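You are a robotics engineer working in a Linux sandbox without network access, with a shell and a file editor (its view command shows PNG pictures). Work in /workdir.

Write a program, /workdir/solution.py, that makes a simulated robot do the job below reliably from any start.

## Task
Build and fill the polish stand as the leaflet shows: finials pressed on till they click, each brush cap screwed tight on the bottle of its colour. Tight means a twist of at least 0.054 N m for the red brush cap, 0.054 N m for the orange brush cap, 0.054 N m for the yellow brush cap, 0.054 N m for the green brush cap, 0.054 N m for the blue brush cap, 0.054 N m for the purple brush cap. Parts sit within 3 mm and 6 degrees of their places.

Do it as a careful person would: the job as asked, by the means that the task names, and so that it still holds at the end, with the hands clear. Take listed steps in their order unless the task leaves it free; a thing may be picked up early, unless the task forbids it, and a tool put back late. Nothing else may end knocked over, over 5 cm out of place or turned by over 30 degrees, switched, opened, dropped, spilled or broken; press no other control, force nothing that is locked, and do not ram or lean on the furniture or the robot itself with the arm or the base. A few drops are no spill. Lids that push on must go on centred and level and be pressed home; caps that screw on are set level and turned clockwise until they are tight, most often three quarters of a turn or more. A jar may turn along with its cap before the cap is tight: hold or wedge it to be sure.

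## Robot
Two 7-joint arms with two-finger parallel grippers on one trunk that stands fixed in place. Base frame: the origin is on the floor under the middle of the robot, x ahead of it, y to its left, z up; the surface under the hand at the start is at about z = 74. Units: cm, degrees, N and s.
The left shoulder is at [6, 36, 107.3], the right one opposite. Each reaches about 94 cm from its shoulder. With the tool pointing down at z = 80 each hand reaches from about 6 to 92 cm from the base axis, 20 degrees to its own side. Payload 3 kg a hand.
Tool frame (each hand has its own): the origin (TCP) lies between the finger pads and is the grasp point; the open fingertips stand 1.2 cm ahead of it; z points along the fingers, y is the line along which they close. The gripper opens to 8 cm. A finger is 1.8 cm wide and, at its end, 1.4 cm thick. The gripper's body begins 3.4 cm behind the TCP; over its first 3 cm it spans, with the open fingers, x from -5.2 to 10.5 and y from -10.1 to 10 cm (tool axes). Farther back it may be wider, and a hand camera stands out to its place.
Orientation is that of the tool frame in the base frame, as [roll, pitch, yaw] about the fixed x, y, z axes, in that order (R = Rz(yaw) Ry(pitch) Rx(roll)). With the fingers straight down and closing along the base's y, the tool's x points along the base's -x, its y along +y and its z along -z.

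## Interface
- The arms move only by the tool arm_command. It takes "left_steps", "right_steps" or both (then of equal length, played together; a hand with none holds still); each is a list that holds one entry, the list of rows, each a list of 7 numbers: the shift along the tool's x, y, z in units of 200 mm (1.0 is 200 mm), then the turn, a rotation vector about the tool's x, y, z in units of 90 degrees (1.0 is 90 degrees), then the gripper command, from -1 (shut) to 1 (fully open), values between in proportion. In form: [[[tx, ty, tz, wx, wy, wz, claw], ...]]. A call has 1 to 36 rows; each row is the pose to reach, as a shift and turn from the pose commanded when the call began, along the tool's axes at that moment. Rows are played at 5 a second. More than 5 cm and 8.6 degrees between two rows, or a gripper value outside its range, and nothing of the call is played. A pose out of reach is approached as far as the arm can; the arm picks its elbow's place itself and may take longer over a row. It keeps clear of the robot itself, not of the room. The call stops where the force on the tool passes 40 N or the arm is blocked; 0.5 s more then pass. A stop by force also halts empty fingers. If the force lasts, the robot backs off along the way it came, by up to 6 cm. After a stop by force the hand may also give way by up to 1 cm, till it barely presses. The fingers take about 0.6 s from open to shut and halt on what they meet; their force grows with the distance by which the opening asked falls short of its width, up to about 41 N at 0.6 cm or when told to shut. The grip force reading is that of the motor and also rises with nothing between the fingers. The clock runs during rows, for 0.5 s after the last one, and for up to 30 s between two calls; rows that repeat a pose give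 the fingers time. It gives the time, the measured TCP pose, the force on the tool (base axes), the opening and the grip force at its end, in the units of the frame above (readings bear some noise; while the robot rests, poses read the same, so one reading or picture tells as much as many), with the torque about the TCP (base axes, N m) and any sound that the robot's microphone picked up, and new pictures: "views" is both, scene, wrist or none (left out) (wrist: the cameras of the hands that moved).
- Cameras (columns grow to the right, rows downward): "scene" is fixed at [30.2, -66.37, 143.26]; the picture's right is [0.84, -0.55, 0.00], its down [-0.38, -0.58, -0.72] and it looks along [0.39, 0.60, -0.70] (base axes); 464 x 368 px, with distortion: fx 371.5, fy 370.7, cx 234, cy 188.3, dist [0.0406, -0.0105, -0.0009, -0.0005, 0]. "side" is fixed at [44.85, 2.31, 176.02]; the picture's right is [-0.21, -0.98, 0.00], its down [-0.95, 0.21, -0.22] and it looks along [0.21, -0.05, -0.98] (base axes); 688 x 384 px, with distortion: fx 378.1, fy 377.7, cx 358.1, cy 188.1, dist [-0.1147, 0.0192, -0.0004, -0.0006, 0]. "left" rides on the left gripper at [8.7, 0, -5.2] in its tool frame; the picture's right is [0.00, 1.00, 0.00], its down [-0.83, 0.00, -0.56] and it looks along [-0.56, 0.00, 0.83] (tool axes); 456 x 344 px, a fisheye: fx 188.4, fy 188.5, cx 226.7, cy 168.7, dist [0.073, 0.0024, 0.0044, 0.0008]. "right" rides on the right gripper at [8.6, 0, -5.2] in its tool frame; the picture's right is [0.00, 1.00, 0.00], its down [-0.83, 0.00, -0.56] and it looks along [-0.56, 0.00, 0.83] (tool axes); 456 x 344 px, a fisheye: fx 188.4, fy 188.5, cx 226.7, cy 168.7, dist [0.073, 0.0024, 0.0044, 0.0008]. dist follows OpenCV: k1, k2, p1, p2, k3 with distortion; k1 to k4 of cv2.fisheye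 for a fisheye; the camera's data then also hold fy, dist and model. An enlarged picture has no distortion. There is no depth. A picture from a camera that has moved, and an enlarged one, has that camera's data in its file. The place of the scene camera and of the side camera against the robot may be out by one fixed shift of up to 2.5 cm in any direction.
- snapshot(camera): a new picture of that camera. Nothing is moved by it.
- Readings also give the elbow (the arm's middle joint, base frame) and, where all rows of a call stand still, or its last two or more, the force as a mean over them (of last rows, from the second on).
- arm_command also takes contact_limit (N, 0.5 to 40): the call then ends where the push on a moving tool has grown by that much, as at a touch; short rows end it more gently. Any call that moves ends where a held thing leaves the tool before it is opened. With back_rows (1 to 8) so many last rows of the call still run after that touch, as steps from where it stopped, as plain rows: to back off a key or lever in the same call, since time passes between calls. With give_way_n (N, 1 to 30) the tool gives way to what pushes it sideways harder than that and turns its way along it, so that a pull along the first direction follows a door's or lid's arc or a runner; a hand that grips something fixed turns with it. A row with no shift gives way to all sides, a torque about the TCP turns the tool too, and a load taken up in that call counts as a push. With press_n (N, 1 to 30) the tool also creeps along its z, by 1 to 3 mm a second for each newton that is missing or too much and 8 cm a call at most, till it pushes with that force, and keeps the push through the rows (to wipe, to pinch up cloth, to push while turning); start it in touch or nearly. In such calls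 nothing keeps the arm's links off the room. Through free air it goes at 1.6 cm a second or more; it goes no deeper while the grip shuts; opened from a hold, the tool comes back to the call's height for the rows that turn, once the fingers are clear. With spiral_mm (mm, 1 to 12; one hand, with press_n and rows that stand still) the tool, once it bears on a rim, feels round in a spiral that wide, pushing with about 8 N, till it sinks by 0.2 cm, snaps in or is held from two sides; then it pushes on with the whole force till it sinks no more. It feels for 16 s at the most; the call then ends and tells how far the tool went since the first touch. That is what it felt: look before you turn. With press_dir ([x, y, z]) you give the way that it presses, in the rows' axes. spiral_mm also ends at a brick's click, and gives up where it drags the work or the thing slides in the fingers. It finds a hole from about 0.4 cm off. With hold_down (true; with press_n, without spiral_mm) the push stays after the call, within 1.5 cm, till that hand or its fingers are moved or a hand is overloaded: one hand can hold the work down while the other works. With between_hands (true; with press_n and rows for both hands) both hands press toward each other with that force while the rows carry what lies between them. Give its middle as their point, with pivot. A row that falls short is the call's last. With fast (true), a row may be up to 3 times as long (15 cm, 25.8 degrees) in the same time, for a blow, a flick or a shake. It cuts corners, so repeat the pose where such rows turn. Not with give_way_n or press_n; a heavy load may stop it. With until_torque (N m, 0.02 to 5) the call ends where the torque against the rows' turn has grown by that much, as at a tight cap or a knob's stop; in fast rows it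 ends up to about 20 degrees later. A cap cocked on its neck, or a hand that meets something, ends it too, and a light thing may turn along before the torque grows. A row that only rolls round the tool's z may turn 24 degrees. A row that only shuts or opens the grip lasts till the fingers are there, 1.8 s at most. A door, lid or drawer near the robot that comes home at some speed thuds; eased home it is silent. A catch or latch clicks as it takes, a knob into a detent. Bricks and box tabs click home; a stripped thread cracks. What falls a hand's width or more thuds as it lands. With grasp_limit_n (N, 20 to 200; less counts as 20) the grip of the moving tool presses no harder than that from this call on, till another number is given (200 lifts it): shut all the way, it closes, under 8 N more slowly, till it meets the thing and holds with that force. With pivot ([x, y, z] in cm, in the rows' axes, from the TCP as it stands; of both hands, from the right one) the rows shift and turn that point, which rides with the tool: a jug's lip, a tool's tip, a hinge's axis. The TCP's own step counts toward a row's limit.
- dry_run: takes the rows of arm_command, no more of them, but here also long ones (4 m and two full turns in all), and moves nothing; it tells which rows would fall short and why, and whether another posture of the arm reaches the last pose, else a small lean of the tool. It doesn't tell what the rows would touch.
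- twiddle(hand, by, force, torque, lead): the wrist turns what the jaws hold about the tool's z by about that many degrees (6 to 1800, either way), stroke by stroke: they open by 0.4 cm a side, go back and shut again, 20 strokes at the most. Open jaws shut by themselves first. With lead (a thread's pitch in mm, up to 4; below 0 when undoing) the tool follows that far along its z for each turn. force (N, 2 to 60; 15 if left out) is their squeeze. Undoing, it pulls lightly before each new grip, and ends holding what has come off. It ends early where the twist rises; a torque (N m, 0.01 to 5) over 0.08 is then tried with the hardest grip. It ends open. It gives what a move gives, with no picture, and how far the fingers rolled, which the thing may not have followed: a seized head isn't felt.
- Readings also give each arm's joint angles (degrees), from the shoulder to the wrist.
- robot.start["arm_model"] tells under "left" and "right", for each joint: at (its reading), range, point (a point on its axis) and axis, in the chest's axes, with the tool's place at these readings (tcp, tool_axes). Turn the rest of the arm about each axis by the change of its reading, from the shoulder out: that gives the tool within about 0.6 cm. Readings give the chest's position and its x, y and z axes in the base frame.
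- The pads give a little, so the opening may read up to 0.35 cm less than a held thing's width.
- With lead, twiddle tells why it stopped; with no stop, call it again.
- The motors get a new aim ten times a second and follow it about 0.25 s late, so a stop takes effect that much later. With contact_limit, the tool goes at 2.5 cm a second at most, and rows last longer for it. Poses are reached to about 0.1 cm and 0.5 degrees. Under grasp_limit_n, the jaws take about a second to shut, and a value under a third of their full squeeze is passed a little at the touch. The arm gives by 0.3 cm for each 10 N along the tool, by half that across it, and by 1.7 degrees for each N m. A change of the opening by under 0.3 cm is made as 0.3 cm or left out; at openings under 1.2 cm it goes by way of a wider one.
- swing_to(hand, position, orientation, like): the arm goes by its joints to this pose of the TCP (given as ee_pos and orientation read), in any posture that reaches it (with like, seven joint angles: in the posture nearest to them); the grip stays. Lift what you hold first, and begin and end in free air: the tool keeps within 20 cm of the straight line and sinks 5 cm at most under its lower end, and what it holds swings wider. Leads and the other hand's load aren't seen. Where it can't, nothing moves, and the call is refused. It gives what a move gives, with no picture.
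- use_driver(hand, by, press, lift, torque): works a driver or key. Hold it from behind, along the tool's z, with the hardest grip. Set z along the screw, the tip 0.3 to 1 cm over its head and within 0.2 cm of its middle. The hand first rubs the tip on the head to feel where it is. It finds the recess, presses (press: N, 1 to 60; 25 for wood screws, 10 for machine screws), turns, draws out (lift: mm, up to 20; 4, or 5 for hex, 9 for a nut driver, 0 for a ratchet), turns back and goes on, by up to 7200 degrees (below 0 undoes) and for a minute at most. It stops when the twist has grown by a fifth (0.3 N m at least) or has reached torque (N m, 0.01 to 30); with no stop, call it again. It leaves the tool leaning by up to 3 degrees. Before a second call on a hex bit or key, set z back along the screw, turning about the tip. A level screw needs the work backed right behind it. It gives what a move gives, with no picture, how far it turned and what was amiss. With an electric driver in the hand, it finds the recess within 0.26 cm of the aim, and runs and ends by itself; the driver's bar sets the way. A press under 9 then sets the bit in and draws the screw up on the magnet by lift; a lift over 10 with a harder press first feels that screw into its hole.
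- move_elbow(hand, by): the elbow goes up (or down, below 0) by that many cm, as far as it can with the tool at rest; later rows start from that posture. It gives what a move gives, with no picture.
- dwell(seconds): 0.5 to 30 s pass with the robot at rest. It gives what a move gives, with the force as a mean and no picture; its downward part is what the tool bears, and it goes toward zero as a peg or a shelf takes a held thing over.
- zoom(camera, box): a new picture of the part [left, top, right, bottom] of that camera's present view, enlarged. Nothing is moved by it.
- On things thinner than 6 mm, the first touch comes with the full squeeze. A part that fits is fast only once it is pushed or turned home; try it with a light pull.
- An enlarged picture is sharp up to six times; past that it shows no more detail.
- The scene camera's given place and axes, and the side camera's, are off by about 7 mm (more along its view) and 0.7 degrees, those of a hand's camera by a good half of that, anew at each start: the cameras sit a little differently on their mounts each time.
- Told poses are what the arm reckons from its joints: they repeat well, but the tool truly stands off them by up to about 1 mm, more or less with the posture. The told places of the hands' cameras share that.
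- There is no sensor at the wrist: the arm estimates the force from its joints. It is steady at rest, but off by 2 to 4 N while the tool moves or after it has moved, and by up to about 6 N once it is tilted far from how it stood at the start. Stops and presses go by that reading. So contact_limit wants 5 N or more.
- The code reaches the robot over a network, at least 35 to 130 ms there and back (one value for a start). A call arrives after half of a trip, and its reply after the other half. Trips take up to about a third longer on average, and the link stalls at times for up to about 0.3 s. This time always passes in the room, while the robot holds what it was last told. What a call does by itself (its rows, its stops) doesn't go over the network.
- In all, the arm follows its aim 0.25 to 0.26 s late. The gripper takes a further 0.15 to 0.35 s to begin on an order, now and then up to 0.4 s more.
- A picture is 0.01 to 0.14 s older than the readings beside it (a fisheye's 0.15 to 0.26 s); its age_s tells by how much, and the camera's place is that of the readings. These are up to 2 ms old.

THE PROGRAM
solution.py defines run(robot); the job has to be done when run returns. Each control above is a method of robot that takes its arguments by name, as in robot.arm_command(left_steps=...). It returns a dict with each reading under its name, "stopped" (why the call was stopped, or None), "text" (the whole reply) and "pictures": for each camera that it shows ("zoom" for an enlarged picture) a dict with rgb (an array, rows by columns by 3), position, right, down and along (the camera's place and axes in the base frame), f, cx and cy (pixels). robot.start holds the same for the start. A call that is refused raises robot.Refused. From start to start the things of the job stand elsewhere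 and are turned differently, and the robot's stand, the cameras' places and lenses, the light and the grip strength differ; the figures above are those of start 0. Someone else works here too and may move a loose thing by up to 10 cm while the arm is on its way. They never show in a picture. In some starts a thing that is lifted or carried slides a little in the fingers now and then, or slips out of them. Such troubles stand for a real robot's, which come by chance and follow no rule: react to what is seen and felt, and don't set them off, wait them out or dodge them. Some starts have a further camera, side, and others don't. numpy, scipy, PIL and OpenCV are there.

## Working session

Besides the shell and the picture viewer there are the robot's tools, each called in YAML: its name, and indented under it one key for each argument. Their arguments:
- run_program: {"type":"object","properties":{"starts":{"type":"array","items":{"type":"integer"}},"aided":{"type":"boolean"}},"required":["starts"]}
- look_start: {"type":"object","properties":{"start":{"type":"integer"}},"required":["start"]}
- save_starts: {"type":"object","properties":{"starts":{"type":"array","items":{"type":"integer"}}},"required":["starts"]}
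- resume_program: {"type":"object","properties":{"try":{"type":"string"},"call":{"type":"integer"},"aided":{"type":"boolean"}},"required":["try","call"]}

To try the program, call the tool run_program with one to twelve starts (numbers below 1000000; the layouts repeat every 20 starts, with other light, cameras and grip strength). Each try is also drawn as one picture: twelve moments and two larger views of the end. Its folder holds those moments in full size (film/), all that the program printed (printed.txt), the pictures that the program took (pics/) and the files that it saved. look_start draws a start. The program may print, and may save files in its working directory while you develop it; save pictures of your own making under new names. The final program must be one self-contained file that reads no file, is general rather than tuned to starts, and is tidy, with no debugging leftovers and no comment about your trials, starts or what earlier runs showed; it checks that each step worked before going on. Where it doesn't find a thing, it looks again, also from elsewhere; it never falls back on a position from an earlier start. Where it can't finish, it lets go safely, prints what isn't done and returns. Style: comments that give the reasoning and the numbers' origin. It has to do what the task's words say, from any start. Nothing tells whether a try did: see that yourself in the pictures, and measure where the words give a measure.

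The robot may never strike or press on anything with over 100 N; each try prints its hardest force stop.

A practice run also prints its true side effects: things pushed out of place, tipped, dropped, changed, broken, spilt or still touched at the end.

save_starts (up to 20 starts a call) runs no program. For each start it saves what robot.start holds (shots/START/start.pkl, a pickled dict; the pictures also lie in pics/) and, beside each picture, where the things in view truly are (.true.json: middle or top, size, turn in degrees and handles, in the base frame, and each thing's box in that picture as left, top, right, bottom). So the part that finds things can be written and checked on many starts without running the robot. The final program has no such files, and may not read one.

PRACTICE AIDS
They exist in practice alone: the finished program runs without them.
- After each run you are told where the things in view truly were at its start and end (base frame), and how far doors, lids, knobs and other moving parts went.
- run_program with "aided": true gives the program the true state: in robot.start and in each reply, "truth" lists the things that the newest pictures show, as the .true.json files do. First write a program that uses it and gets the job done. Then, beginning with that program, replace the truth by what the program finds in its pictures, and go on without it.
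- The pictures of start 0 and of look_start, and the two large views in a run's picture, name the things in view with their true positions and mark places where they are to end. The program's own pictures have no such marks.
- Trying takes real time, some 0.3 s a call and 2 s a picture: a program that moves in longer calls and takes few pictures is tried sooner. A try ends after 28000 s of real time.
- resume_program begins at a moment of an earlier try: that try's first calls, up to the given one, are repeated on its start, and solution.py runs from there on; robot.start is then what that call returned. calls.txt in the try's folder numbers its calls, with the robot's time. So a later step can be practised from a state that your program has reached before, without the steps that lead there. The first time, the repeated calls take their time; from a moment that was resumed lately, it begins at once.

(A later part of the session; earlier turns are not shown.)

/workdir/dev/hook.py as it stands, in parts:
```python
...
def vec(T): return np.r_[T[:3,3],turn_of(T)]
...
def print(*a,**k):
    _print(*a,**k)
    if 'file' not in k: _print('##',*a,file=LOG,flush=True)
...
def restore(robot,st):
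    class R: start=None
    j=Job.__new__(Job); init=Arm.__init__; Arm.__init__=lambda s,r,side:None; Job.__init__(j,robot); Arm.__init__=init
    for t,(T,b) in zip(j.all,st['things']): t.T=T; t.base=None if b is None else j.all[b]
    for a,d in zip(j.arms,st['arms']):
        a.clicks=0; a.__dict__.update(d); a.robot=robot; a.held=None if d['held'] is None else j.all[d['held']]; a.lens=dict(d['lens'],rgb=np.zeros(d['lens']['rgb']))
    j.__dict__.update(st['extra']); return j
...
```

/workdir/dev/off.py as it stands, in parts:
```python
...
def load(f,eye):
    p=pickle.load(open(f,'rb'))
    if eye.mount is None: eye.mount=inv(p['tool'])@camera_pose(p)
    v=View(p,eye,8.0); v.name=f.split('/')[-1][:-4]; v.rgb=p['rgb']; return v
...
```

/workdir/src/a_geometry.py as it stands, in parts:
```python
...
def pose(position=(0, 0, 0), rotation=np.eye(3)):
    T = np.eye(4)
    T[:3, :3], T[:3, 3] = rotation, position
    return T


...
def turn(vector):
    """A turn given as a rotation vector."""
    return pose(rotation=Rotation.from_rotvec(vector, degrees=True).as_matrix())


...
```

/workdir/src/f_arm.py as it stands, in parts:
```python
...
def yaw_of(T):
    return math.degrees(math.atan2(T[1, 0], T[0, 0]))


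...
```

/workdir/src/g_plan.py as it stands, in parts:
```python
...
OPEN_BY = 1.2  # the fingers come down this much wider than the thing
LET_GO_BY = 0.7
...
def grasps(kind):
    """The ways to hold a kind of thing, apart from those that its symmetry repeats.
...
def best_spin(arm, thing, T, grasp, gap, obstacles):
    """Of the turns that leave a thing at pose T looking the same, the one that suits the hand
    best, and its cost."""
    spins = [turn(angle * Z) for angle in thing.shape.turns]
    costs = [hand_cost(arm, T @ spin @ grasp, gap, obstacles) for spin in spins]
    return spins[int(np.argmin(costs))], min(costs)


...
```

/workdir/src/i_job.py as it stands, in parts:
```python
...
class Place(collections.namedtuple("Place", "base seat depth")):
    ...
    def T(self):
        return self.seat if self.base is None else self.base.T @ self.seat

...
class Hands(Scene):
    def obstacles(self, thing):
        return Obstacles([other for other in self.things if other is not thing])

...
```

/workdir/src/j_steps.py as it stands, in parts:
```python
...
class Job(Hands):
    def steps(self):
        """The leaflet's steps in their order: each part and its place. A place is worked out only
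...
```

```bash
cd /workdir && cat src/j_steps.py; cat dev/full.py dev/hook.py build.py
```

```text
# ----------------------------------------------------------------------------------------------
# The job.
# ----------------------------------------------------------------------------------------------

CAP_RESTS, CAP_TIGHT = 4.08, 3.63  # the height of a cap's rim over its bottle's foot
TWIST = 0.14  # N m; 0.054 is asked for, and the wrist's reading wavers by up to 0.06
LEAD = 3  # mm a turn: a cap sinks by 0.45 cm in the turn and a half that it takes
ATTEMPTS = 6


class Job(Hands):

    def steps(self):
        """The leaflet's steps in their order: each part and its place. A place is worked out only
        when its turn has come, since a bar may have gone on either way round."""
        slab, (front_bar, back_bar) = self.slab, self.bars
        yield self.riser, Place(slab, shift(0, POST_Y, SLAB_HEIGHT), POST_TOP - SLAB_HEIGHT)
        yield front_bar, Place(slab, shift(0, PIN_Y, SLAB_HEIGHT), PIN_TOP - SLAB_HEIGHT)
        level = SLAB_HEIGHT + RISER_HEIGHT
        yield back_bar, Place(slab, shift(0, POST_Y, level), POST_TOP - level)
        level += BAR_HEIGHT + 0.1  # a finial comes to rest 0.1 short of its click
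        for finial, x in zip(self.finials, (-POST_X, POST_X)):
            yield finial, Place(slab, shift(x, POST_Y, level), POST_TOP - level)
        for bar, row in ((back_bar, BACK_ROW), (front_bar, FRONT_ROW)):
            for colour, x in zip(row, (-WELL_PITCH, 0, WELL_PITCH)):
                yield self.bottles[colour], Place(bar, shift(x * np.sign(bar.T[:3, 0] @ slab.T[:3, 0])), BAR_HEIGHT)
        # The front row first: a hand that turns there would strike the caps of the back row.
        for colour in ("orange", "red", "yellow", "green", "purple", "blue"):
            yield self.caps[colour], Place(self.bottles[colour], shift(z=CAP_RESTS), NECK_TOP + STEM - CAP_RESTS)
        yield self.sign, Place(slab, shift(0, SLOT_Y, SLAB_HEIGHT - SLOT_DEPTH), SLOT_DEPTH)

    def upright_over(self, thing, grasp, gap):
        """The arm that best stands over a round thing like this, and the grasp turned for it."""
        obstacles = self.obstacles(thing)
        options = []
        for arm in self.arms:
            spin, cost = best_spin(arm, thing, thing.T, grasp, gap, obstacles)
            options.append((cost + norm((arm.tool - thing.T)[:2, 3]) / 100, arm, spin @ grasp))
        cost, arm, grasp = min(options, key=lambda option: option[0])
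        if cost == math.inf:
            raise Setback(f"no hand can stand upright over the {thing.name}")
        return self.use(arm), grasp

    def press_home(self, finial):
        """Presses a finial down with the shut fingertips till it clicks, which takes about 15 N.
        The arm gives way by about 0.5 cm for each 10 N, so each step adds about 4 N. It also
        creeps sideways, which would jam the finial on its post, so each step takes that back."""
        def clicked():
            return sum(arm.clicks for arm in self.arms) > self.finials.index(finial)

        arm, grasp = self.upright_over(finial, shift(z=FINIAL_HEIGHT + 1.2) @ DOWN, 0)
        touch, back = finial.T @ grasp, np.zeros(2)
        arm.travel(shift(z=3) @ touch, self.things)
        arm.set_gap(0)
        for depth in np.arange(-0.2, 2.5, 0.2):
            if clicked() or arm.force[2] > 32:
                break
            arm.line(shift(*back, -depth) @ touch, 0.3)
            back += 0.8 * (touch - arm.tool)[:2, 3]
        arm.go(shift(z=5) @ touch, 0.8)
        if not clicked():
            raise Setback("the finial did not click")
        finial.T = shift(z=-0.1) @ finial.T

    def tighten(self, cap):
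        """Screws down a cap that rests on its bottle's thread. The square well holds the bottle."""
        grasp = min(grasps("cap"), key=lambda g: g.cost)
        arm, turned = self.upright_over(cap, grasp.pose, grasp.width + OPEN_BY)
        self.approach(arm, cap, grasp._replace(pose=turned))
        for _ in range(4):  # the last go proves the one before: a tight cap turns no more
            stopped = arm.twiddle(by=720, torque=TWIST, lead=LEAD)
            tight = "twist" in (stopped or "") and arm.reading["fingers rolled"] < 25
            if tight:
                break
        cap.T = cap.base.T @ shift(z=CAP_TIGHT)
        self.let_go(arm)
        if not tight:
            raise Setback(f"the {cap.name} is not tight")
        if not self.check_seat(arm, cap):
            # It has bound part way, so it is cocked: undone, it settles level on the thread.
            self.approach(arm, cap, grasp._replace(pose=inv(cap.T) @ shift(z=-4.8) @ arm.tool))
            arm.twiddle(by=-720, lead=-LEAD)
            cap.T = cap.base.T @ shift(z=CAP_RESTS)
            raise Setback(f"the {cap.name} did not run down its thread")

    def install(self, thing, place):
        """One step of the leaflet, taken up from wherever the last attempt has left it."""
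        if thing.base is not place.base:
            arm = next((arm for arm in self.arms if arm.held), None) or self.fetch(thing, place)
            self.put(arm, place)
            if thing is self.sign:
                arm = self.use(self.other(arm))
                self.watch(arm, place)
            if not self.check_seat(arm, thing):
                thing.base = None
                raise Missing(thing, "does not sit in its place")
        if thing.kind == "finial":
            self.press_home(thing)
        elif thing.kind == "cap":
            self.tighten(thing)

    def set_aside(self, arm):
        """Gets rid of a load: upright on a spare spot if it can, else gently as it hangs."""
        thing = arm.held
        spot = next((spot for spot in self.spare_spots(thing) if self.suited(arm, spot)), None)
        if spot:
            try:
                return self.put(arm, spot)
            except Setback as setback:
                print(f"Setting the {thing.name} aside: {setback}.")
        if self.use(arm).held:
            middle = thing.corners().mean(0)
            radius = np.linalg.norm(thing.corners() - middle, axis=1).max() + 5
            free = min(self.free_spots(thing, radius) or self.free_spots(thing, 0),
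                       key=lambda spot: norm((spot.T[:3, 3] - middle)[:2]))
            arm.travel(shift(*(free.T[:3, 3] - middle)[:2], TABLE + 4 - thing.corners()[:, 2].min()) @ arm.tool, self.things)
            arm.line(shift(z=-6) @ arm.tool, 0.2, contact_limit=6)
            self.let_go(arm)
        raise Missing(thing, "had to be put down")

    def recover(self, thing, place, setback):
        """Gets the hands clear after a setback and finds out how things stand now."""
        for arm in self.arms:
            if arm.tool[2, 3] < TABLE + 24:
                if not arm.held:
                    arm.set_gap(arm.gap + LET_GO_BY)
                arm.line(shift(z=4) @ arm.tool, 0.6, rest=3, contact_limit=15)
            if arm.held and not isinstance(setback, Missing):
                if arm.held is self.sign:
                    return  # it stands nowhere but in a slot, so it is best kept in the hand
                self.set_aside(arm)
        lost = setback.thing if isinstance(setback, Missing) else thing

        def found(views):
            if lost is thing and thing.base is None and self.is_seated(views, thing, place.T):
                thing.T, thing.base = place.T, place.base  # it fell into its place
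                return True
            return self.find_in(views, lost) if lost.T is None else self.relocate(views, lost)

        views = self.hunt(lost, found)
        note("found", lost.name, vec(lost.T))
        for other in self.things:  # what else is loose may have been moved too
            if other.base is None and other.kind in ("riser", "bar", "bottle", "finial") and other is not thing:
                if 0 < weigh(views, other, self.things, [other.T])[0] < PRESENT:
                    note("also", other.name, self.relocate(views, other), vec(other.T))

    def persist(self, thing, place):
        """Does a step, looking again and trying anew after each setback."""
        setback = Missing(thing) if thing.T is None else None
        for _ in range(ATTEMPTS):
            try:
                if setback:
                    self.recover(thing, place, setback)
                return self.install(thing, place)
            except Setback as new:
                print(f"Setback at the {thing.name}: {new}.")
                setback = new
        raise setback

    def withdraw(self):
        """Leaves both hands empty and well above the table."""
        for arm in self.arms:
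            with contextlib.suppress(Setback):
                if arm.held:
                    self.set_aside(arm)
            with contextlib.suppress(Setback):
                if arm.held:  # there is no way to a free spot: down till it rests on something
                    arm.line(shift(z=TABLE - arm.tool[2, 3]) @ arm.tool, 0.3, contact_limit=6)
                    self.let_go(arm)
            with contextlib.suppress(Setback):
                arm.line(arm.within_reach(shift(z=max(0, TABLE + 32 - arm.tool[2, 3])) @ arm.tool), 2.0)


def run(robot):
    job = Job(robot)
    done = []
    try:
        job.survey()
        for thing, place in job.steps():
            job.persist(thing, place)
            done.append(thing)
        print("The stand is built and filled.")
    except Setback as setback:
        parts = [job.riser, *job.bars, *job.finials, *job.bottles.values(), *job.caps.values(), job.sign]
        print(f"Giving up: {setback}. Not done: {', '.join(p.name for p in parts if p not in done)}.")
    job.withdraw()
_run=run
_persist=Job.persist
def persist(s,thing,place):
    save(s,'%02d'%len(glob.glob('st_*.pkl'))); log('==== STEP',thing.name,'cpu %.0f'%time.process_time())
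    if thing is s.riser: dump(s)
    return _persist(s,thing,place)
Job.persist=persist
import glob
def run(robot):
    try: _run(Spy(robot))
    except Exception: print(traceback.format_exc()[-1500:])

# ======== dev hooks ========
import pickle, base64, zlib, time, traceback
np.set_printoptions(precision=2,suppress=True,linewidth=170)
def vec(T): return np.r_[T[:3,3],turn_of(T)]
LOG=open('log.txt','w'); NP=[0]; NC=[0]
def log(*a): print(*a,file=LOG,flush=True)
def note(*a): log('  >',*[('%.2f'%x if isinstance(x,float) else x[:40] if isinstance(x,str) else x) for x in a])
_print=print
def print(*a,**k):
    _print(*a,**k)
    if 'file' not in k: _print('##',*a,file=LOG,flush=True)
STD=('time_s','left_','right_','chest','left joints','right joints')
class Spy:
    def __init__(s,r): s.r=r; s.start=r.start; s.Refused=r.Refused
    def __getattr__(s,n):
        f=getattr(s.r,n)
        def g(**k):
            NC[0]+=1
            try: r=f(**k)
            except Exception as e: log(NC[0],'EXC',n,str(e)[:300]); raise
            if n in('zoom','snapshot'):
                NP[0]+=1; p=list(r['pictures'].values())[0]
                if SAVE: pickle.dump(p,open('p%03d.pkl'%NP[0],'wb'))
                return r
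            h='left' if 'left_steps' in k or k.get('hand')=='left' else 'right'
            extra=[l for l in r['text'].split('\n') if not l.startswith(STD)]
            o={a:b for a,b in k.items() if not a.endswith('steps')}
            if h+'_ee_pos' in r: log(NC[0],'%.0f'%r['time_s'],h[0],'' if n=='arm_command' else n,len(k[h+'_steps'][0]) if h+'_steps' in k else '',o or '',r[h+'_ee_pos'],r[h+'_orientation'],*([ 'q',np.round(r[h+'_joint angles']).astype(int),'e',r[h+'_elbow']] if JOINTS else []),'F',r[h+'_contact_force'],'g',r[h+'_finger_gap'],r[h+'_grip_force'],' | '.join(extra).replace('the force on the tool changed by as much as was asked; the commanded pose now lies on the row\'s line, as far along as the tool got','TOUCH'))
            else: log(NC[0],n,r['text'])
            return r
        return g
SAVE=True; JOINTS=False
_pic=Arm.picture
def pic(s,box):
    v=_pic(s,box); v.n=NP[0]; return v
Arm.picture=pic
def overlay(v,subjects,things,reach=2.5):
    g=v.image**(1/GAMMA); im=np.ascontiguousarray(np.clip(g[:,:,::-1]*(135/np.percentile(g,75)),0,255).astype(np.uint8))
    for t in subjects:
        P,tg,w=v.edges(t,things)
        if not len(P): continue
        _,off,d=v.match(P,tg,reach)
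        for a,o,dd in zip(v.project(P),off,d): cv2.circle(im,tuple(np.round(a*16).astype(int)),12,(0,255,0) if dd>0 and abs(o)<reach*.6 else (0,0,255),-1,cv2.LINE_AA,4)
    cv2.putText(im,str(v.n),(4,16),0,.55,(255,255,255)); return im
_measure=Scene.measure
def measure(s,arm,views,subjects,*a,**k):
    before={t:t.T.copy() for t in subjects}; grip=arm.grip if arm.held else None
    if SAVE: pickle.dump((state(s),arm.side,[(v.n,v.sag,arm.gap) for v in views],[s.all.index(t) for t in subjects if t in s.all]),open('m%03d.pkl'%views[-1].n,'wb'))
    r=_measure(s,arm,views,subjects,*a,**k)
    log('   measure',[v.n for v in views],'sag',vec(inv(arm.told)@arm.tool)[2:5],*['%s %.2f/%d %s'%(t.name,*r[t],(vec(arm.grip@inv(grip)) if t is arm.held else vec(inv(before[t])@t.T)[[0,1,5]])) for t in subjects])
    for v in views: cv2.imwrite('o%03d.jpg'%v.n,overlay(v,subjects,s.things))
    return r
Scene.measure=measure
def state(j):
    return dict(things=[(t.T,j.all.index(t.base) if t.base else None) for t in j.all],
      arms=[{k:(j.all.index(v) if k=='held' and v else {a:(b if a!='rgb' else b.shape) for a,b in v.items()} if k=='lens' else {a:b for a,b in v.items() if a not in('pictures','arm_model','truth','text')} if k=='reading' else v) for k,v in a.__dict__.items() if k!='robot'} for a in j.arms],
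      extra={k:v for k,v in j.__dict__.items() if isinstance(v,(int,float,str,bool))})
def restore(robot,st):
    class R: start=None
    j=Job.__new__(Job); init=Arm.__init__; Arm.__init__=lambda s,r,side:None; Job.__init__(j,robot); Arm.__init__=init
    for t,(T,b) in zip(j.all,st['things']): t.T=T; t.base=None if b is None else j.all[b]
    for a,d in zip(j.arms,st['arms']):
        a.clicks=0; a.__dict__.update(d); a.robot=robot; a.held=None if d['held'] is None else j.all[d['held']]; a.lens=dict(d['lens'],rgb=np.zeros(d['lens']['rgb']))
    j.__dict__.update(st['extra']); return j
def save(j,name):
    pickle.dump(state(j),open('st_%s.pkl'%name,'wb')); log('== saved',name,'call',NC[0])
def resumed(robot): return restore(Spy(robot),pickle.loads(zlib.decompress(base64.b64decode(STATE))))
def dump(j):
    for t in j.all: log('  ',t.name,None if t.T is None else (t.T[:3,3].round(2),round(yaw_of(t.T),1)))
import sys,glob,base64,zlib
"build.py final | build.py dev [experiment.py [state.pkl]]"
src=''.join(open(f).read() for f in sorted(glob.glob('/workdir/src/[a-z]*_*.py')))
if sys.argv[1]!='final':
    src+=open('/workdir/dev/hook.py').read()
    if len(sys.argv)>3: src+='\nSTATE=%r\n'%base64.b64encode(zlib.compress(open(sys.argv[3],'rb').read()))
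    if len(sys.argv)>2: src+=open(sys.argv[2]).read()
else: src=src.rstrip()+'\n'
compile(src,'solution.py','exec'); open('/workdir/solution.py','w').write(src)
```

```bash
cd /workdir && python3 build.py dev dev/full.py && cat dev/rp.py dev/planall.py dev/sub.py dev/lg.sh dev/stat.py
```

```text
"replay helpers: loads all src and the hook, rebuilds a measure's inputs"
import sys,glob,pickle,os,time
sys.path.insert(0,'/workdir'); os.chdir('/tmp')
for f in sorted(glob.glob('/workdir/src/[a-z]*_*.py'))+['/workdir/dev/hook.py']: exec(compile(open(f).read(),f,'exec'))
SAVE=False; Scene.measure=_measure; print=_print
os.chdir('/workdir')
from mont import mont
def view_of(d,n,arm,sag=np.eye(4),gap=8.0):
    v=View(pickle.load(open(f'{d}/p{n:03d}.pkl','rb')),arm,gap); v.sag=sag; v.n=n; return v
def replay(d,n):
    st,side,vs,subj=pickle.load(open(f'{d}/m{n:03d}.pkl','rb'))
    j=restore(None,st); arm=getattr(j,side)
    return j,arm,[view_of(d,k,arm,sag,gap) for k,sag,gap in vs],[j.all[i] for i in subj]
def big(v,subjects,things,z=2,box=None):
    g=v.image**(1/GAMMA); im=np.ascontiguousarray(np.clip(g[:,:,::-1]*(150/np.percentile(g,75)),0,255).astype(np.uint8))
    im=cv2.resize(im,None,fx=z,fy=z,interpolation=cv2.INTER_CUBIC)
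    for t in subjects:
        P,tg,w=v.edges(t,things)
        if not len(P): continue
        ac,off,d=v.match(P,tg,3)
        for a,c,o,dd in zip(v.project(P),ac,off,d):
            q=lambda p:tuple(np.round(((p+.5)*z-.5)*16).astype(int))
            cv2.circle(im,q(a),16,(0,255,0) if dd>0 else (0,0,255),-1,cv2.LINE_AA,4)
            if dd>0: cv2.line(im,q(a),q(a+c*o),(255,0,255),1,cv2.LINE_AA,4)
    if box: im=im[box[1]*z:box[3]*z,box[0]*z:box[2]*z]
    return im
"offline: plans every step of every layout from the true poses"
exec(open('/workdir/dev/rp.py').read())
R=[]; note=lambda *a: R.append(a)
Arm.can_reach=lambda s,p: True
Scene.use=lambda s,a:a
SC=pickle.load(open('dev/scenes.pkl','rb'))
ST=pickle.load(open('runs/030_start90/st_00.pkl','rb'))
def scene(i):
    j=restore(None,ST)
    for t in j.all: t.T=None; t.base=None
    for k,c,T in SC[i]:
        t=next(t for t in j.all if t.kind==k and t.colour==c and t.T is None); t.T=T.copy()
    for c in j.caps.values():
        if c.T is None: c.T=j.caps['red'].T.copy()
    j.find_rack(); j.holder.T=j.sign.T@shift(z=-.4); j.sign.base=j.holder
    return j
class Done(Exception): pass
def trial(j):
    out=[]
    def pick(thing,move): out.append('%s%.0f'%(move.arm.side[0],move.cost)); move.arm.held=thing
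    def put(arm,place): arm.held.T=place.T; arm.held.base=place.base; arm.held=None; out.append('>')
    def approach(arm,thing,grasp):
        out.append(str(R[-1]))
        if thing is j.sign: raise Done
    j.pick,j.put,j.approach=pick,put,approach; j.let_go=lambda a:0
    for a in j.arms: a.go=lambda *a,**k:0
    for thing,place in j.steps():
        try: arm=j.fetch(thing,place)
        except Done: break
        except Setback as s: out.append('FAIL '+thing.name)
        for a in j.arms: a.held=None
        thing.T,thing.base=place.T,place.base
        if thing.kind=='cap':
            try: j.upright_over(thing,min(grasps('cap'),key=lambda g:g.cost).pose,2.95)
            except Setback: out.append('NOTURN '+thing.name)
            thing.T=thing.T@shift(z=-.45)
        if thing.kind=='finial':
            try: j.upright_over(thing,shift(z=FINIAL_HEIGHT+1.2)@DOWN,0)
            except Setback: out.append('NOPRESS')
    return ' '.join(out)
if __name__=='__main__':
    for i in map(int,sys.argv[1:]) if sys.argv[1:] else range(20):
        t=time.time(); print(i,trial(scene(i)).replace('array',''),'%.0fs'%(time.time()-t),flush=True)
import glob as _g
def _f(f): return _g.glob(f'/workdir/src/{f}_*.py')[0] if len(f)==1 else '/workdir/'+f
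def sub(f,a,b,n=1):
    f=_f(f); s=open(f).read(); assert a in s,(f,a); open(f,'w').write(s.replace(a,b,n))
def between(f,a,b,new):
    f=_f(f); s=open(f).read(); i=s.index(a); k=s.index(b,i) if b else len(s); open(f,'w').write(s[:i]+new+s[k:])
#!/bin/bash
# lg.sh RUN PATTERN BEFORE AFTER : log lines round the first match
grep -m${5:-1} -B$3 -A$4 -E "$2" /workdir/runs/$1/log.txt | sed -e 's/hardest press of base, trunk or arm so far/HP/' -e "s/{'contact_limit': \([0-9]*\)}/c\1/" -e 's/  */ /g' | cut -c1-${W:-170}
import sys,re,glob
for d in sorted(sum((glob.glob(f'/workdir/runs/{a}*') for a in sys.argv[1:]),[])):
    txt=open(d+'/log.txt').read().split('==== STEP ')[1:]
    out=[]
    for s in txt:
        name=' '.join(s.split('\n')[0].split()[:-2])
        n=len(re.findall('> hover|> peck',s))
        mis=re.findall(r'> misfit ([\d.]+)',s)
        seat=re.findall(r'> seated \D*([\d.]+) \[(.*)\]',s)
        bad=[f'{e}:{v.split()[2]}' for e,v in seat if float(e)<0.72 or abs(float(v.split()[2]))>0.15]
        if n>1 or bad or any(float(m)>0.25 for m in mis): out.append(f'{name} n={n} mis={mis} {bad or ""}')
    print(d[-12:],' | '.join(out).replace("'",""))
```

```bash
cd /workdir && W=200 dev/lg.sh 037_start117 "fallen blue bottle" 40 60 | head -170; ls runs/037_start117 | head -20
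```

```text
==== STEP blue bottle cpu 47
 > plan blue bottle right [ 0. 0. 3.2 0. 180. 0. ] 0.64
166 292 l 20 [57.02, 62.04, 105.03] [-179.8, -0.2, 179.9] F [1.8, -0.4, 0.0] g 3.29 0.0 
167 293 l 3 [57.05, 61.99, 105.05] [180.0, -0.2, 179.8] F [1.8, -0.3, -0.5] g 3.29 0.0 
168 295 r 2 [57.02, -62.02, 105.03] [179.9, 0.2, -180.0] F [-1.3, 1.0, 0.1] g 3.81 0.0 
169 299 r 16 [60.28, -0.62, 105.1] [-180.0, 0.3, -103.7] F [-0.1, 0.1, -0.6] g 3.81 0.1 
170 302 r 9 [60.26, -0.54, 83.35] [179.9, 0.3, -103.7] F [-0.9, 0.9, -1.0] g 3.81 0.1 
 > confirm blue bottle 0.00 [-0. 0. 0. 0. 0. -0.]
## Setback at the blue bottle: the blue bottle is not where it was.
172 304 r 2 [60.27, -0.54, 83.35] [-180.0, 0.3, -103.7] F [-0.9, 0.8, -1.0] g 4.51 0.0 
173 307 r 10 c15 [60.29, -0.57, 87.39] [-180.0, 0.3, -103.7] F [-1.2, 0.0, -1.3] g 4.51 0.2 
174 310 r 14 [53.09, -0.59, 102.31] [-179.8, -9.9, -179.8] F [-1.5, -0.2, 0.0] g 4.51 0.0 
176 315 r 19 [57.06, -62.01, 105.01] [180.0, 0.0, -179.9] F [-1.3, 0.4, -1.0] g 4.51 0.1 
177 319 r 18 [59.0, -5.3, 102.87] [-179.9, -14.9, -105.2] F [-1.1, -0.2, 0.4] g 4.51 0.1 
 > seated blue bottle 0.16 [ 0. -0.04 -0.51 -0.22 1.07 0.06]
 > found blue bottle [56.55 7.89 74. -0. 0. 74.34]
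 > plan blue bottle right [ 0. 0. 3.2 0. 180. 0. ] 0.59
179 324 r 18 [57.07, -62.03, 105.04] [180.0, -0.2, -179.9] F [-0.6, 1.9, 0.2] g 4.51 0.0 
180 325 r 2 [57.07, -62.03, 105.04] [180.0, -0.2, -179.9] F [-0.6, 1.9, 0.2] g 3.81 0.1 
181 330 r 20 [56.6, 7.98, 83.22] [180.0, -0.1, -105.7] F [-0.6, 0.2, -0.3] g 3.81 0.0 
182 331 r 2 [56.62, 7.96, 83.26] [180.0, -0.1, -105.7] F [-0.6, 0.3, -0.2] g 3.81 0.2 
 > confirm blue bottle 0.98 [ 0.01 0.05 -0. 0. -0. -0.33]
 measure [52] sag [-0.01 -0.02 0.02] blue bottle 0.99/110 [0.03 0. 0.03]
184 332 r 3 c10 [56.6, 7.92, 80.7] [180.0, -0.1, -105.7] F [-0.2, 1.9, -0.7] g 3.81 0.2 
185 335 r 11 c10 [56.6, 7.97, 77.26] [180.0, -0.1, -105.7] F [-1.1, 0.3, 0.3] g 3.81 0.0 
186 337 r 2 [56.6, 7.96, 77.15] [180.0, -0.1, -105.7] F [-0.9, -0.1, -0.7] g 2.59 30.2 
 measure [53] sag [ 0.02 -0.02 0.01] blue bottle 0.95/55 [ 0.04 -0.06 0.6 ]
 > grip [-0.07 0. -0.07 0.02 -0.11 -0.43]
188 339 r 8 [56.56, 7.94, 82.66] [180.0, -0.1, -105.8] F [-1.8, 0.0, -2.3] g 2.59 30.3 
189 344 r 20 [57.1, -61.99, 105.03] [-179.8, 0.1, -180.0] F [-1.1, 0.9, 1.5] g 2.59 30.4 
190 344 r 2 [57.1, -61.99, 105.01] [-179.8, 0.1, -179.9] F [-1.1, 0.3, 0.9] g 2.59 29.9 
191 347 r 13 [62.21, -32.32, 105.06] [-180.0, 0.0, -114.3] F [-0.8, 0.4, 0.0] g 0.0 23.1 heard: thud | stopped in row 9 (right hand): the held thing left the tool; the commanded pose is now the measur
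## Setback at the blue bottle: the blue bottle has slipped out of the fingers.
192 348 r 2 [62.15, -32.38, 112.08] [-179.9, 0.0, -114.3] F [-1.4, 0.8, 0.4] g 0.0 23.0 
193 351 r 10 [55.04, -32.33, 112.0] [180.0, -9.9, 179.7] F [-1.0, 0.8, 0.1] g 0.0 23.6 
194 353 r 6 [55.07, -32.31, 102.23] [180.0, -10.0, 180.0] F [-0.9, 0.1, 0.4] g 0.0 23.1 
196 354 r 2 [55.01, -32.26, 106.76] [180.0, -9.9, 180.0] F [-1.6, 1.0, -0.6] g 0.0 23.3 
197 356 r 11 [60.98, -36.91, 106.8] [-179.9, -15.0, -105.0] F [-0.7, 1.3, -0.4] g 0.0 23.6 
198 358 r 4 [60.99, -36.95, 102.78] [180.0, -15.1, -104.9] F [-2.1, -0.8, 0.2] g 0.0 23.4 
 > seated blue bottle 0.17 [ 0.01 0.02 -0.02 -0.09 0.62 0.02]
 > fallen blue bottle 0.86
 > found blue bottle [ 61.07 -36.25 75.8 -111.04 40.88 96.72]
## Setback at the blue bottle: neither hand can bring the blue bottle to its place.
200 388 r 13 [53.92, -36.22, 102.27] [-180.0, -9.7, 179.9] F [-1.7, 0.5, -0.8] g 0.0 23.4 
202 391 r 14 [59.93, -40.86, 102.81] [-179.9, -15.2, -105.1] F [0.3, 0.9, 1.2] g 0.0 23.6 
 > seated blue bottle 0.18 [-0. -0.01 -0.35 -0.03 -0.43 -0.01]
 > fallen blue bottle 0.87
 > found blue bottle [ 61.04 -36.24 75.65 -108.26 40.28 98.98]
## Setback at the blue bottle: neither hand can bring the blue bottle to its place.
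204 420 r 13 [53.96, -36.29, 102.27] [179.8, -10.0, -179.8] F [0.0, -0.5, 0.0] g 0.0 22.9 
206 424 r 14 [59.89, -40.96, 102.77] [-179.9, -15.0, -104.9] F [-0.2, -0.7, -0.9] g 0.0 23.3 
 > seated blue bottle 0.17 [ 0.01 0. -0.34 -0.08 -0.18 -0.03]
 > fallen blue bottle 0.88
 > found blue bottle [ 61.01 -36.28 75.69 -108.07 41.25 97.31]
## Setback at the blue bottle: neither hand can bring the blue bottle to its place.
208 454 r 13 [53.93, -36.3, 102.22] [-179.8, -10.1, 179.8] F [0.1, 1.0, 0.2] g 0.0 23.6 
210 457 r 14 [59.86, -40.91, 102.77] [-179.8, -15.3, -104.9] F [-0.8, 0.6, -0.3] g 0.0 22.9 
 > seated blue bottle 0.15 [ 0.01 0. -0.32 -0.11 0.25 -0.02]
 > fallen blue bottle 0.89
 > found blue bottle [ 61.03 -36.21 75.62 -107.47 39.85 98.97]
## Setback at the blue bottle: neither hand can bring the blue bottle to its place.
## Giving up: neither hand can bring the blue bottle to its place. Not done: red bottle, orange bottle, yellow bottle, blue bottle, purple bottle, red cap, orange cap, yellow cap, green cap, blue cap,
212 485 r 3 [59.84, -40.92, 106.0] [-179.8, -15.3, -104.9] F [-0.1, 0.3, -0.5] g 0.0 23.0 
213 486 l 2 [57.07, 62.03, 106.05] [180.0, -0.2, 179.8] F [0.7, -0.4, -1.0] g 3.29 0.0 
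calls.txt
film
film.png
log.txt
m013.pkl
m014.pkl
m016.pkl
m018.pkl
m019.pkl
m020.pkl
m022.pkl
m024.pkl
m025.pkl
m026.pkl
m028.pkl
m030.pkl
m031.pkl
m032.pkl
m034.pkl
m036.pkl
```

```bash
cd /workdir && cat > dev/z1.py <<'EOF'
exec(open('/workdir/dev/planall.py').read().replace("__name__=='__main__'","False"))
j=restore(None,pickle.load(open('runs/037_start117/st_06.pkl','rb')))
for t in j.all: print(t.name, None if t.T is None else (t.T[:3,3].round(1),round(yaw_of(t.T))))
b=j.bottles['blue']
b.T=pose([61.07,-36.25,75.8])@turn([-111.04,40.88,96.72])
print(b.T)
place=[p for t,p in j.steps() if t is b][0]
obs=j.obstacles(b)
for arm in j.arms:
  for g in grasps('bottle'):
    if g.cost<3 or g.width<2: continue
    s,c=best_spin(arm,b,b.T,g.pose,g.width+OPEN_BY,obs)
    s2,c2=best_spin(arm,b,place.T,g.pose,g.width+LET_GO_BY,obs)
    if c<math.inf: print(arm.side,vec(g.pose),'%.1f %.1f'%(c,c2))
EOF
python3 dev/z1.py
```

```text
slab (array([ 63.3, -18.4,  74. ]), -83)
leaflet (array([ 86.3, -31.6,  74.3]), -99)
sign (array([90. , -1. , 74.4]), -100)
holder (array([90.2, -1. , 74. ]), -101)
riser (array([ 64.5, -18.3,  76.2]), -83)
well bar (array([ 58.4, -19. ,  76.2]), -83)
well bar (array([ 64.5, -18.3,  79.6]), -83)
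red bottle (array([64.7,  6.1, 74. ]), -1)
orange bottle (array([47.6, -4.8, 74. ]), 18)
yellow bottle (array([65.1, 12.4, 74. ]), -1)
green bottle (array([ 63.8, -12.4,  79.6]), 7)
blue bottle (array([60.2, -0.6, 74. ]), 76)
purple bottle (array([76.6, -9.1, 74. ]), 18)
red cap (array([75.8, 13.2, 77.4]), 0)
orange cap (array([75.2,  0.6, 77.4]), 0)
yellow cap (array([76.1, 21.6, 77.4]), 0)
green cap (array([75.4,  4.8, 77.4]), 0)
blue cap (array([75.9, 17.4, 77.4]), 0)
purple cap (array([75.6,  9. , 77.4]), 0)
rack (array([75.7, 11.1, 74. ]), -93)
finial (array([63.3, -8.5, 81. ]), 22)
finial (array([ 65.7, -28. ,  81. ]), 22)
[[  0.11  -0.66  -0.75  61.07]
 [ -0.08  -0.75   0.65 -36.25]
 [ -0.99  -0.01  -0.13  75.8 ]
 [  0.     0.     0.     1.  ]]
```

View /workdir/runs/037_start117/film.png

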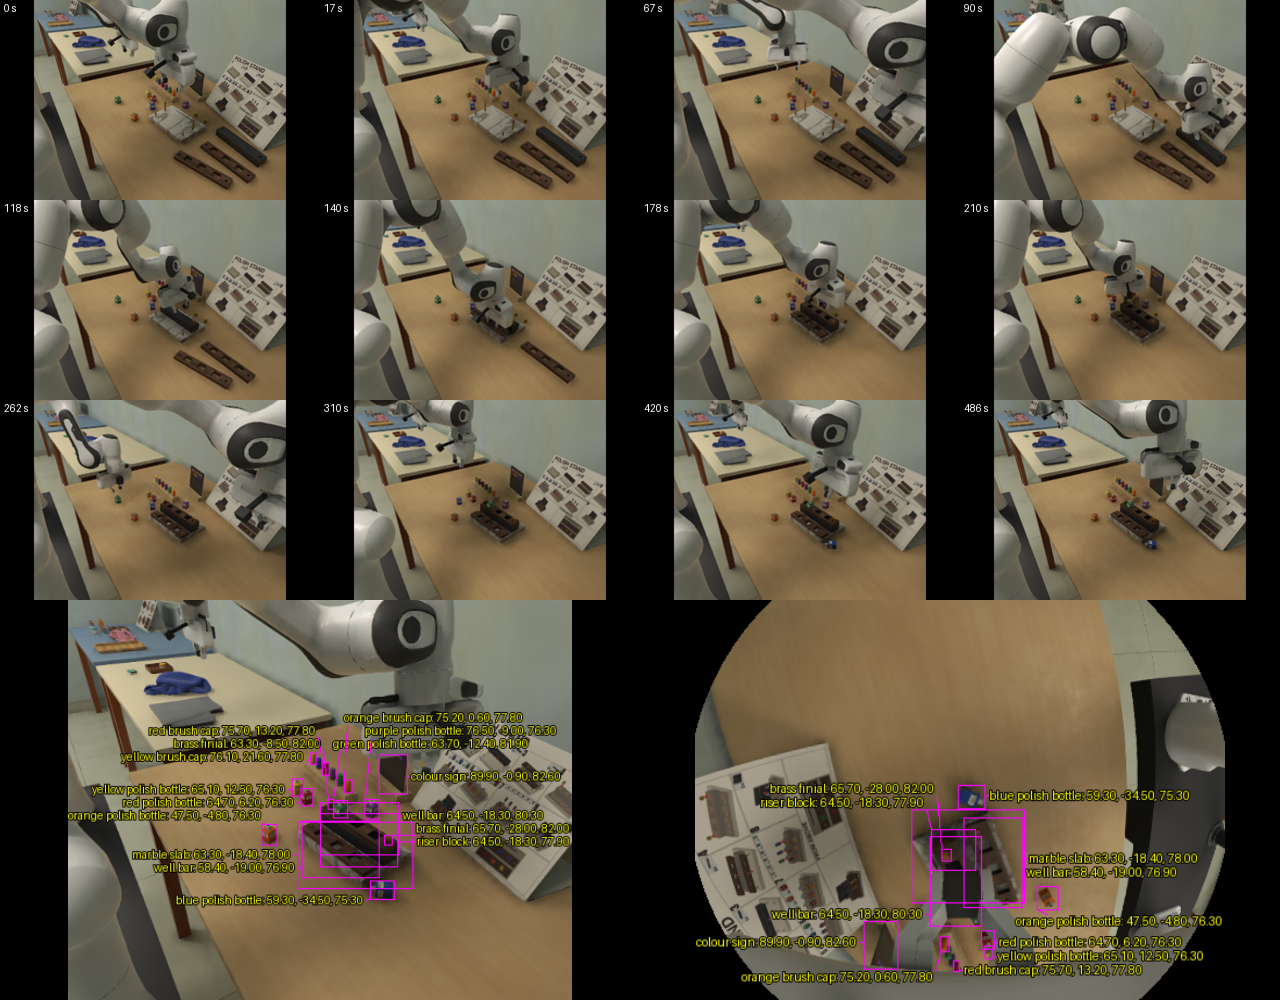

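```bash
cd /workdir && for d in runs/03[2-8]*; do if [ -f $d/log.txt ]; then s=$(grep -h "^##" $d/log.txt | grep -v "built and filled" | sed 's/## Setback at the //' | cut -c1-70 | tr '\n' '|'); [ -n "$s" ] && echo "$d $s"; fi; done; grep -h -B1 "left the tool" runs/03*/log.txt | cut -c1-330
```

```text
runs/032_start50 sign: the left hand was stopped: out of reach.|sign: the sign cannot be set down as it is held.|sign: the sign cannot be set down as it is held.|sign: the sign cannot be set down as it is held.|sign: the sign cannot be set down as it is held.|sign: the sign cannot be set down as it is held.|## Traceback (most recent call last):|## While letting go: the sign had to be put down.|
runs/032_start57 sign: the right hand was stopped: stopped in row 7 (right hand): the f|
runs/033_start100 orange bottle: the orange bottle has shifted in the fingers.|## Setting the orange bottle aside: the orange bottle has shifted in t|orange bottle: the orange bottle had to be put down.|orange bottle: the orange bottle has shifted in the fingers.|yellow bottle: the yellow bottle is not where it was.|yellow bottle: the yellow bottle has shifted in the fingers.|
runs/033_start101 well bar: the well bar has shifted in the fingers.|## Setting the well bar aside: the well bar has shifted in the fingers|well bar: the well bar had to be put down.|well bar: neither hand can bring the well bar to its place.|well bar: neither hand can bring the well bar to its place.|well bar: neither hand can bring the well bar to its place.|well bar: neither hand can bring the well bar to its place.|## Giving up: neither hand can bring the well bar to its place. Not do|
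runs/033_start102 finial: the finial did not click.|purple cap: no free way for the right hand.|sign: the left hand was stopped: out of reach.|sign: the left hand was stopped: out of reach.|sign: the left hand was stopped: out of reach.|sign: the left hand was stopped: out of reach.|sign: the left hand was stopped: out of reach.|sign: the left hand was stopped: out of reach.|## Giving up: the left hand was stopped: out of reach. Not done: sign.|
runs/033_start104 finial: the finial did not click.|finial: the finial did not click.|red bottle: the red bottle has shifted in the fingers.|red bottle: the red bottle has slipped out of the fingers.|orange bottle: the orange bottle has shifted in the fingers.|orange bottle: the orange bottle does not go in.|orange bottle: the orange bottle has slipped out of the fingers.|orange bottle: neither hand can bring the orange bottle to its place.|orange bottle: neither hand can bring the orange bottle to its place.|orange bottle: neither hand can bring the orange bottle to its place.|## Giving up: neither hand can bring the orange bottle to its place. N|
runs/033_start105 riser: the slab is not where it was.|riser: the slab is not where it was.|riser: the slab is not where it was.|riser: the slab is not where it was.|riser: the slab is not where it was.|riser: the slab is not where it was.|## Giving up: the slab is not where it was. Not done: riser, well bar,|
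runs/033_start106 well bar: the well bar does not sit in its place.|well bar: the well bar is nowhere to be seen.|well bar: the well bar is nowhere to be seen.|well bar: the well bar is nowhere to be seen.|well bar: the well bar is nowhere to be seen.|well bar: the well bar is nowhere to be seen.|## Giving up: the well bar is nowhere to be seen. Not done: well bar, |
runs/033_start107 well bar: the well bar has shifted in the fingers.|## Setting the well bar aside: the well bar has shifted in the fingers|well bar: the well bar had to be put down.|well bar: neither hand can bring the well bar to its place.|well bar: neither hand can bring the well bar to its place.|well bar: neither hand can bring the well bar to its place.|well bar: neither hand can bring the well bar to its place.|## Giving up: neither hand can bring the well bar to its place. Not do|
runs/033_start108 well bar: the well bar has shifted in the fingers.|## Setting the well bar aside: the well bar has shifted in the fingers|well bar: the well bar had to be put down.|well bar: the well bar has shifted in the fingers.|## Setting the well bar aside: the well bar has shifted in the fingers|well bar: the well bar had to be put down.|well bar: the right hand was stopped: out of reach.|well bar: the well bar has shifted in the fingers.|## Setting the well bar aside: the well bar has shifted in the fingers|well bar: the well bar had to be put down.|well bar: the right hand was stopped: out of reach.|## Giving up: the right hand was stopped: out of reach. Not done: well|
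runs/033_start109 orange cap: no free way for the right hand.|
runs/033_start110 orange bottle: the orange bottle is not where it was.|orange bottle: the orange bottle has slipped out of the fingers.|
runs/033_start111 red bottle: the red bottle does not go in.|yellow bottle: the right hand was stopped: out of reach.|yellow bottle: the right hand was stopped: out of reach.|yellow bottle: the right hand was stopped: out of reach.|yellow bottle: the right hand was stopped: out of reach.|yellow bottle: the right hand was stopped: out of reach.|yellow bottle: the right hand was stopped: out of reach.|## Giving up: the right hand was stopped: out of reach. Not done: yell|
runs/037_start114 purple bottle: the purple bottle has slipped out of the fingers.|
runs/037_start115 purple bottle: the purple bottle has slipped out of the fingers.|orange bottle: the orange bottle is not where it was.|
runs/037_start117 blue bottle: the blue bottle is not where it was.|blue bottle: the blue bottle has slipped out of the fingers.|blue bottle: neither hand can bring the blue bottle to its place.|blue bottle: neither hand can bring the blue bottle to its place.|blue bottle: neither hand can bring the blue bottle to its place.|blue bottle: neither hand can bring the blue bottle to its place.|## Giving up: neither hand can bring the blue bottle to its place. Not|
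runs/037_start118 riser: the riser is not where it was.|
runs/037_start119 well bar: the well bar is not where it was.|blue cap: the blue cap does not go in.|blue cap: the blue cap did not run down its thread.|
runs/037_start120 red bottle: the red bottle has slipped out of the fingers.|
runs/037_start122 sign: the sign does not sit in its place.|
runs/037_start128 riser: the right hand was stopped: stopped in row 6 (right hand): the |riser: the right hand was stopped: stopped in row 7 (right hand): the |red bottle: the red bottle has slipped out of the fingers.|
runs/038_start113 riser: the right hand was stopped: stopped in row 1 (right hand): the |riser: the riser has slipped out of the fingers.|well bar: the well bar cannot be set down as it is held.|well bar: the well bar had to be put down.|orange cap: the orange cap does not go in.|## Setting the orange cap aside: the orange cap does not go in.|orange cap: the orange cap had to be put down.|orange cap: the orange cap does not go in.|## Setting the orange cap aside: the orange cap does not go in.|orange cap: the orange cap had to be put down.|orange cap: the orange cap does not go in.|orange cap: the orange cap is nowhere to be seen.|## Traceback (most recent call last):|
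runs/038_start118 riser: the riser is not where it was.|well bar: the well bar cannot be set down as it is held.|well bar: the well bar had to be put down.|orange cap: the orange cap does not go in.|## Setting the orange cap aside: the orange cap does not go in.|orange cap: the orange cap had to be put down.|orange cap: the orange cap does not go in.|## Setting the orange cap aside: the orange cap does not go in.|orange cap: the orange cap had to be put down.|orange cap: the orange cap does not go in.|## Setting the orange cap aside: the orange cap does not go in.|orange cap: the orange cap had to be put down.|## Traceback (most recent call last):|
runs/038_start119 well bar: the well bar is not where it was.|orange cap: the orange cap does not go in.|## Setting the orange cap aside: the orange cap does not go in.|orange cap: the orange cap had to be put down.|orange cap: the orange cap has slipped out of the fingers.|orange cap: the orange cap is not where it was.|orange cap: the orange cap is not where it was.|orange cap: the orange cap is not where it was.|## Traceback (most recent call last):|
610 1374 l  2  [89.1, 13.93, 90.69] [-177.0, 75.2, -145.8] F [-1.1, -0.6, 2.1] g 1.59 0.2 the left forearm leant on something, up to 32 N | hardest press of base, trunk or arm so far: 45 N | stops so far: 4
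611 1375 l  2  [89.15, 13.95, 90.67] [-177.2, 75.3, -145.8] F [-0.3, -0.5, 2.4] g 0.94 0.8 the left forearm leant on something, up to 32 N | hardest press of base, trunk or arm so far: 45 N | stops so far: 4 | stopped in row 2 (left hand): the held thing left the tool; the commanded pose is now the measured one
--
296 555 l  8  [49.95, 0.15, 82.72] [-180.0, -0.1, 89.2] F [0.3, -1.3, -1.9] g 1.12 42.2 
297 556 l  11  [52.88, -2.76, 82.68] [-180.0, -0.1, 111.1] F [-0.2, -2.0, -1.4] g 0.0 33.4 stopped in row 3 (left hand): the held thing left the tool; the commanded pose is now the measured one
--
443 841 r  1  [54.11, -0.64, 86.69] [-180.0, 14.9, -89.8] F [-2.3, 1.5, 0.6] g 2.55 43.3 
444 842 r  13  [55.62, -4.07, 86.64] [179.6, 15.3, -111.1] F [-3.0, 1.1, 1.4] g 0.0 33.6 stopped in row 3 (right hand): the held thing left the tool; the commanded pose is now the measured one
--
258 462 l  1  [44.1, 24.01, 84.79] [-179.9, -0.2, 154.7] F [0.6, -0.6, -2.1] g 2.52 39.1 
259 463 l  8  [54.79, 10.73, 84.8] [179.8, -0.4, 165.7] F [-0.1, -0.3, -0.2] g 0.0 28.4 stopped in row 5 (left hand): the held thing left the tool; the commanded pose is now the measured one
--
  > grip [ 0.03 -0.   -0.    0.25  0.01 -0.84]
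195 351 r  8  [58.72, -2.9, 82.02] [179.9, -15.0, -62.2] F [0.8, -2.0, 0.9] g 0.0 26.7 stopped in row 7 (right hand): the held thing left the tool; the commanded pose is now the measured one
--
  > grip [ 0.    0.01 -0.01  0.01  0.2  -0.31]
198 352 r  8  [64.21, -1.02, 84.52] [180.0, 0.2, -139.1] F [-0.3, -0.7, -2.7] g 0.0 27.2 stopped in row 8 (right hand): the held thing left the tool; the commanded pose is now the measured one
--
190 344 r  2  [57.1, -61.99, 105.01] [-179.8, 0.1, -179.9] F [-1.1, 0.3, 0.9] g 2.59 29.9 
191 347 r  13  [62.21, -32.32, 105.06] [-180.0, 0.0, -114.3] F [-0.8, 0.4, 0.0] g 0.0 23.1 heard: thud | stopped in row 9 (right hand): the held thing left the tool; the commanded pose is now the measured one
--
  > grip [0.08 0.01 0.   0.07 0.11 0.23]
217 371 l  8  [66.35, 15.65, 81.88] [179.8, -29.8, 179.4] F [-1.0, -1.0, 0.3] g 0.0 19.6 stopped in row 6 (left hand): the held thing left the tool; the commanded pose is now the measured one
--
243 423 r  1  [53.88, -3.73, 86.61] [179.8, 0.1, -67.3] F [-0.3, 0.7, -1.1] g 2.58 23.5 
244 425 r  12  [55.19, -12.11, 86.68] [179.9, 0.2, -103.2] F [-0.7, 1.1, -0.3] g 0.0 18.9 heard: thud | stopped in row 5 (right hand): the held thing left the tool; the commanded pose is now the measured one
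--
36 91 r  8  [76.02, -43.62, 82.02] [-179.9, -20.1, -99.9] F [0.9, 0.1, -3.4] g 4.6 39.1 
37 92 r  1  [76.1, -43.62, 86.13] [-179.9, -20.0, -99.9] F [0.5, 0.0, 0.1] g 3.59 0.0 stopped in row 1 (right hand): the held thing left the tool; the commanded pose is now the measured one
## Setback at the riser: the right hand was stopped: stopped in row 1 (right hand): the held thing left the tool; the commanded pose is now the measured one.
--
  > grip [ 0.02  0.03  0.07 -0.05 -0.03  0.18]
538 914 r  8  [49.8, 16.08, 86.15] [-179.6, -1.7, -59.8] F [-1.9, -1.9, -1.5] g 0.0 26.3 stopped in row 7 (right hand): the held thing left the tool; the commanded pose is now the measured one
```

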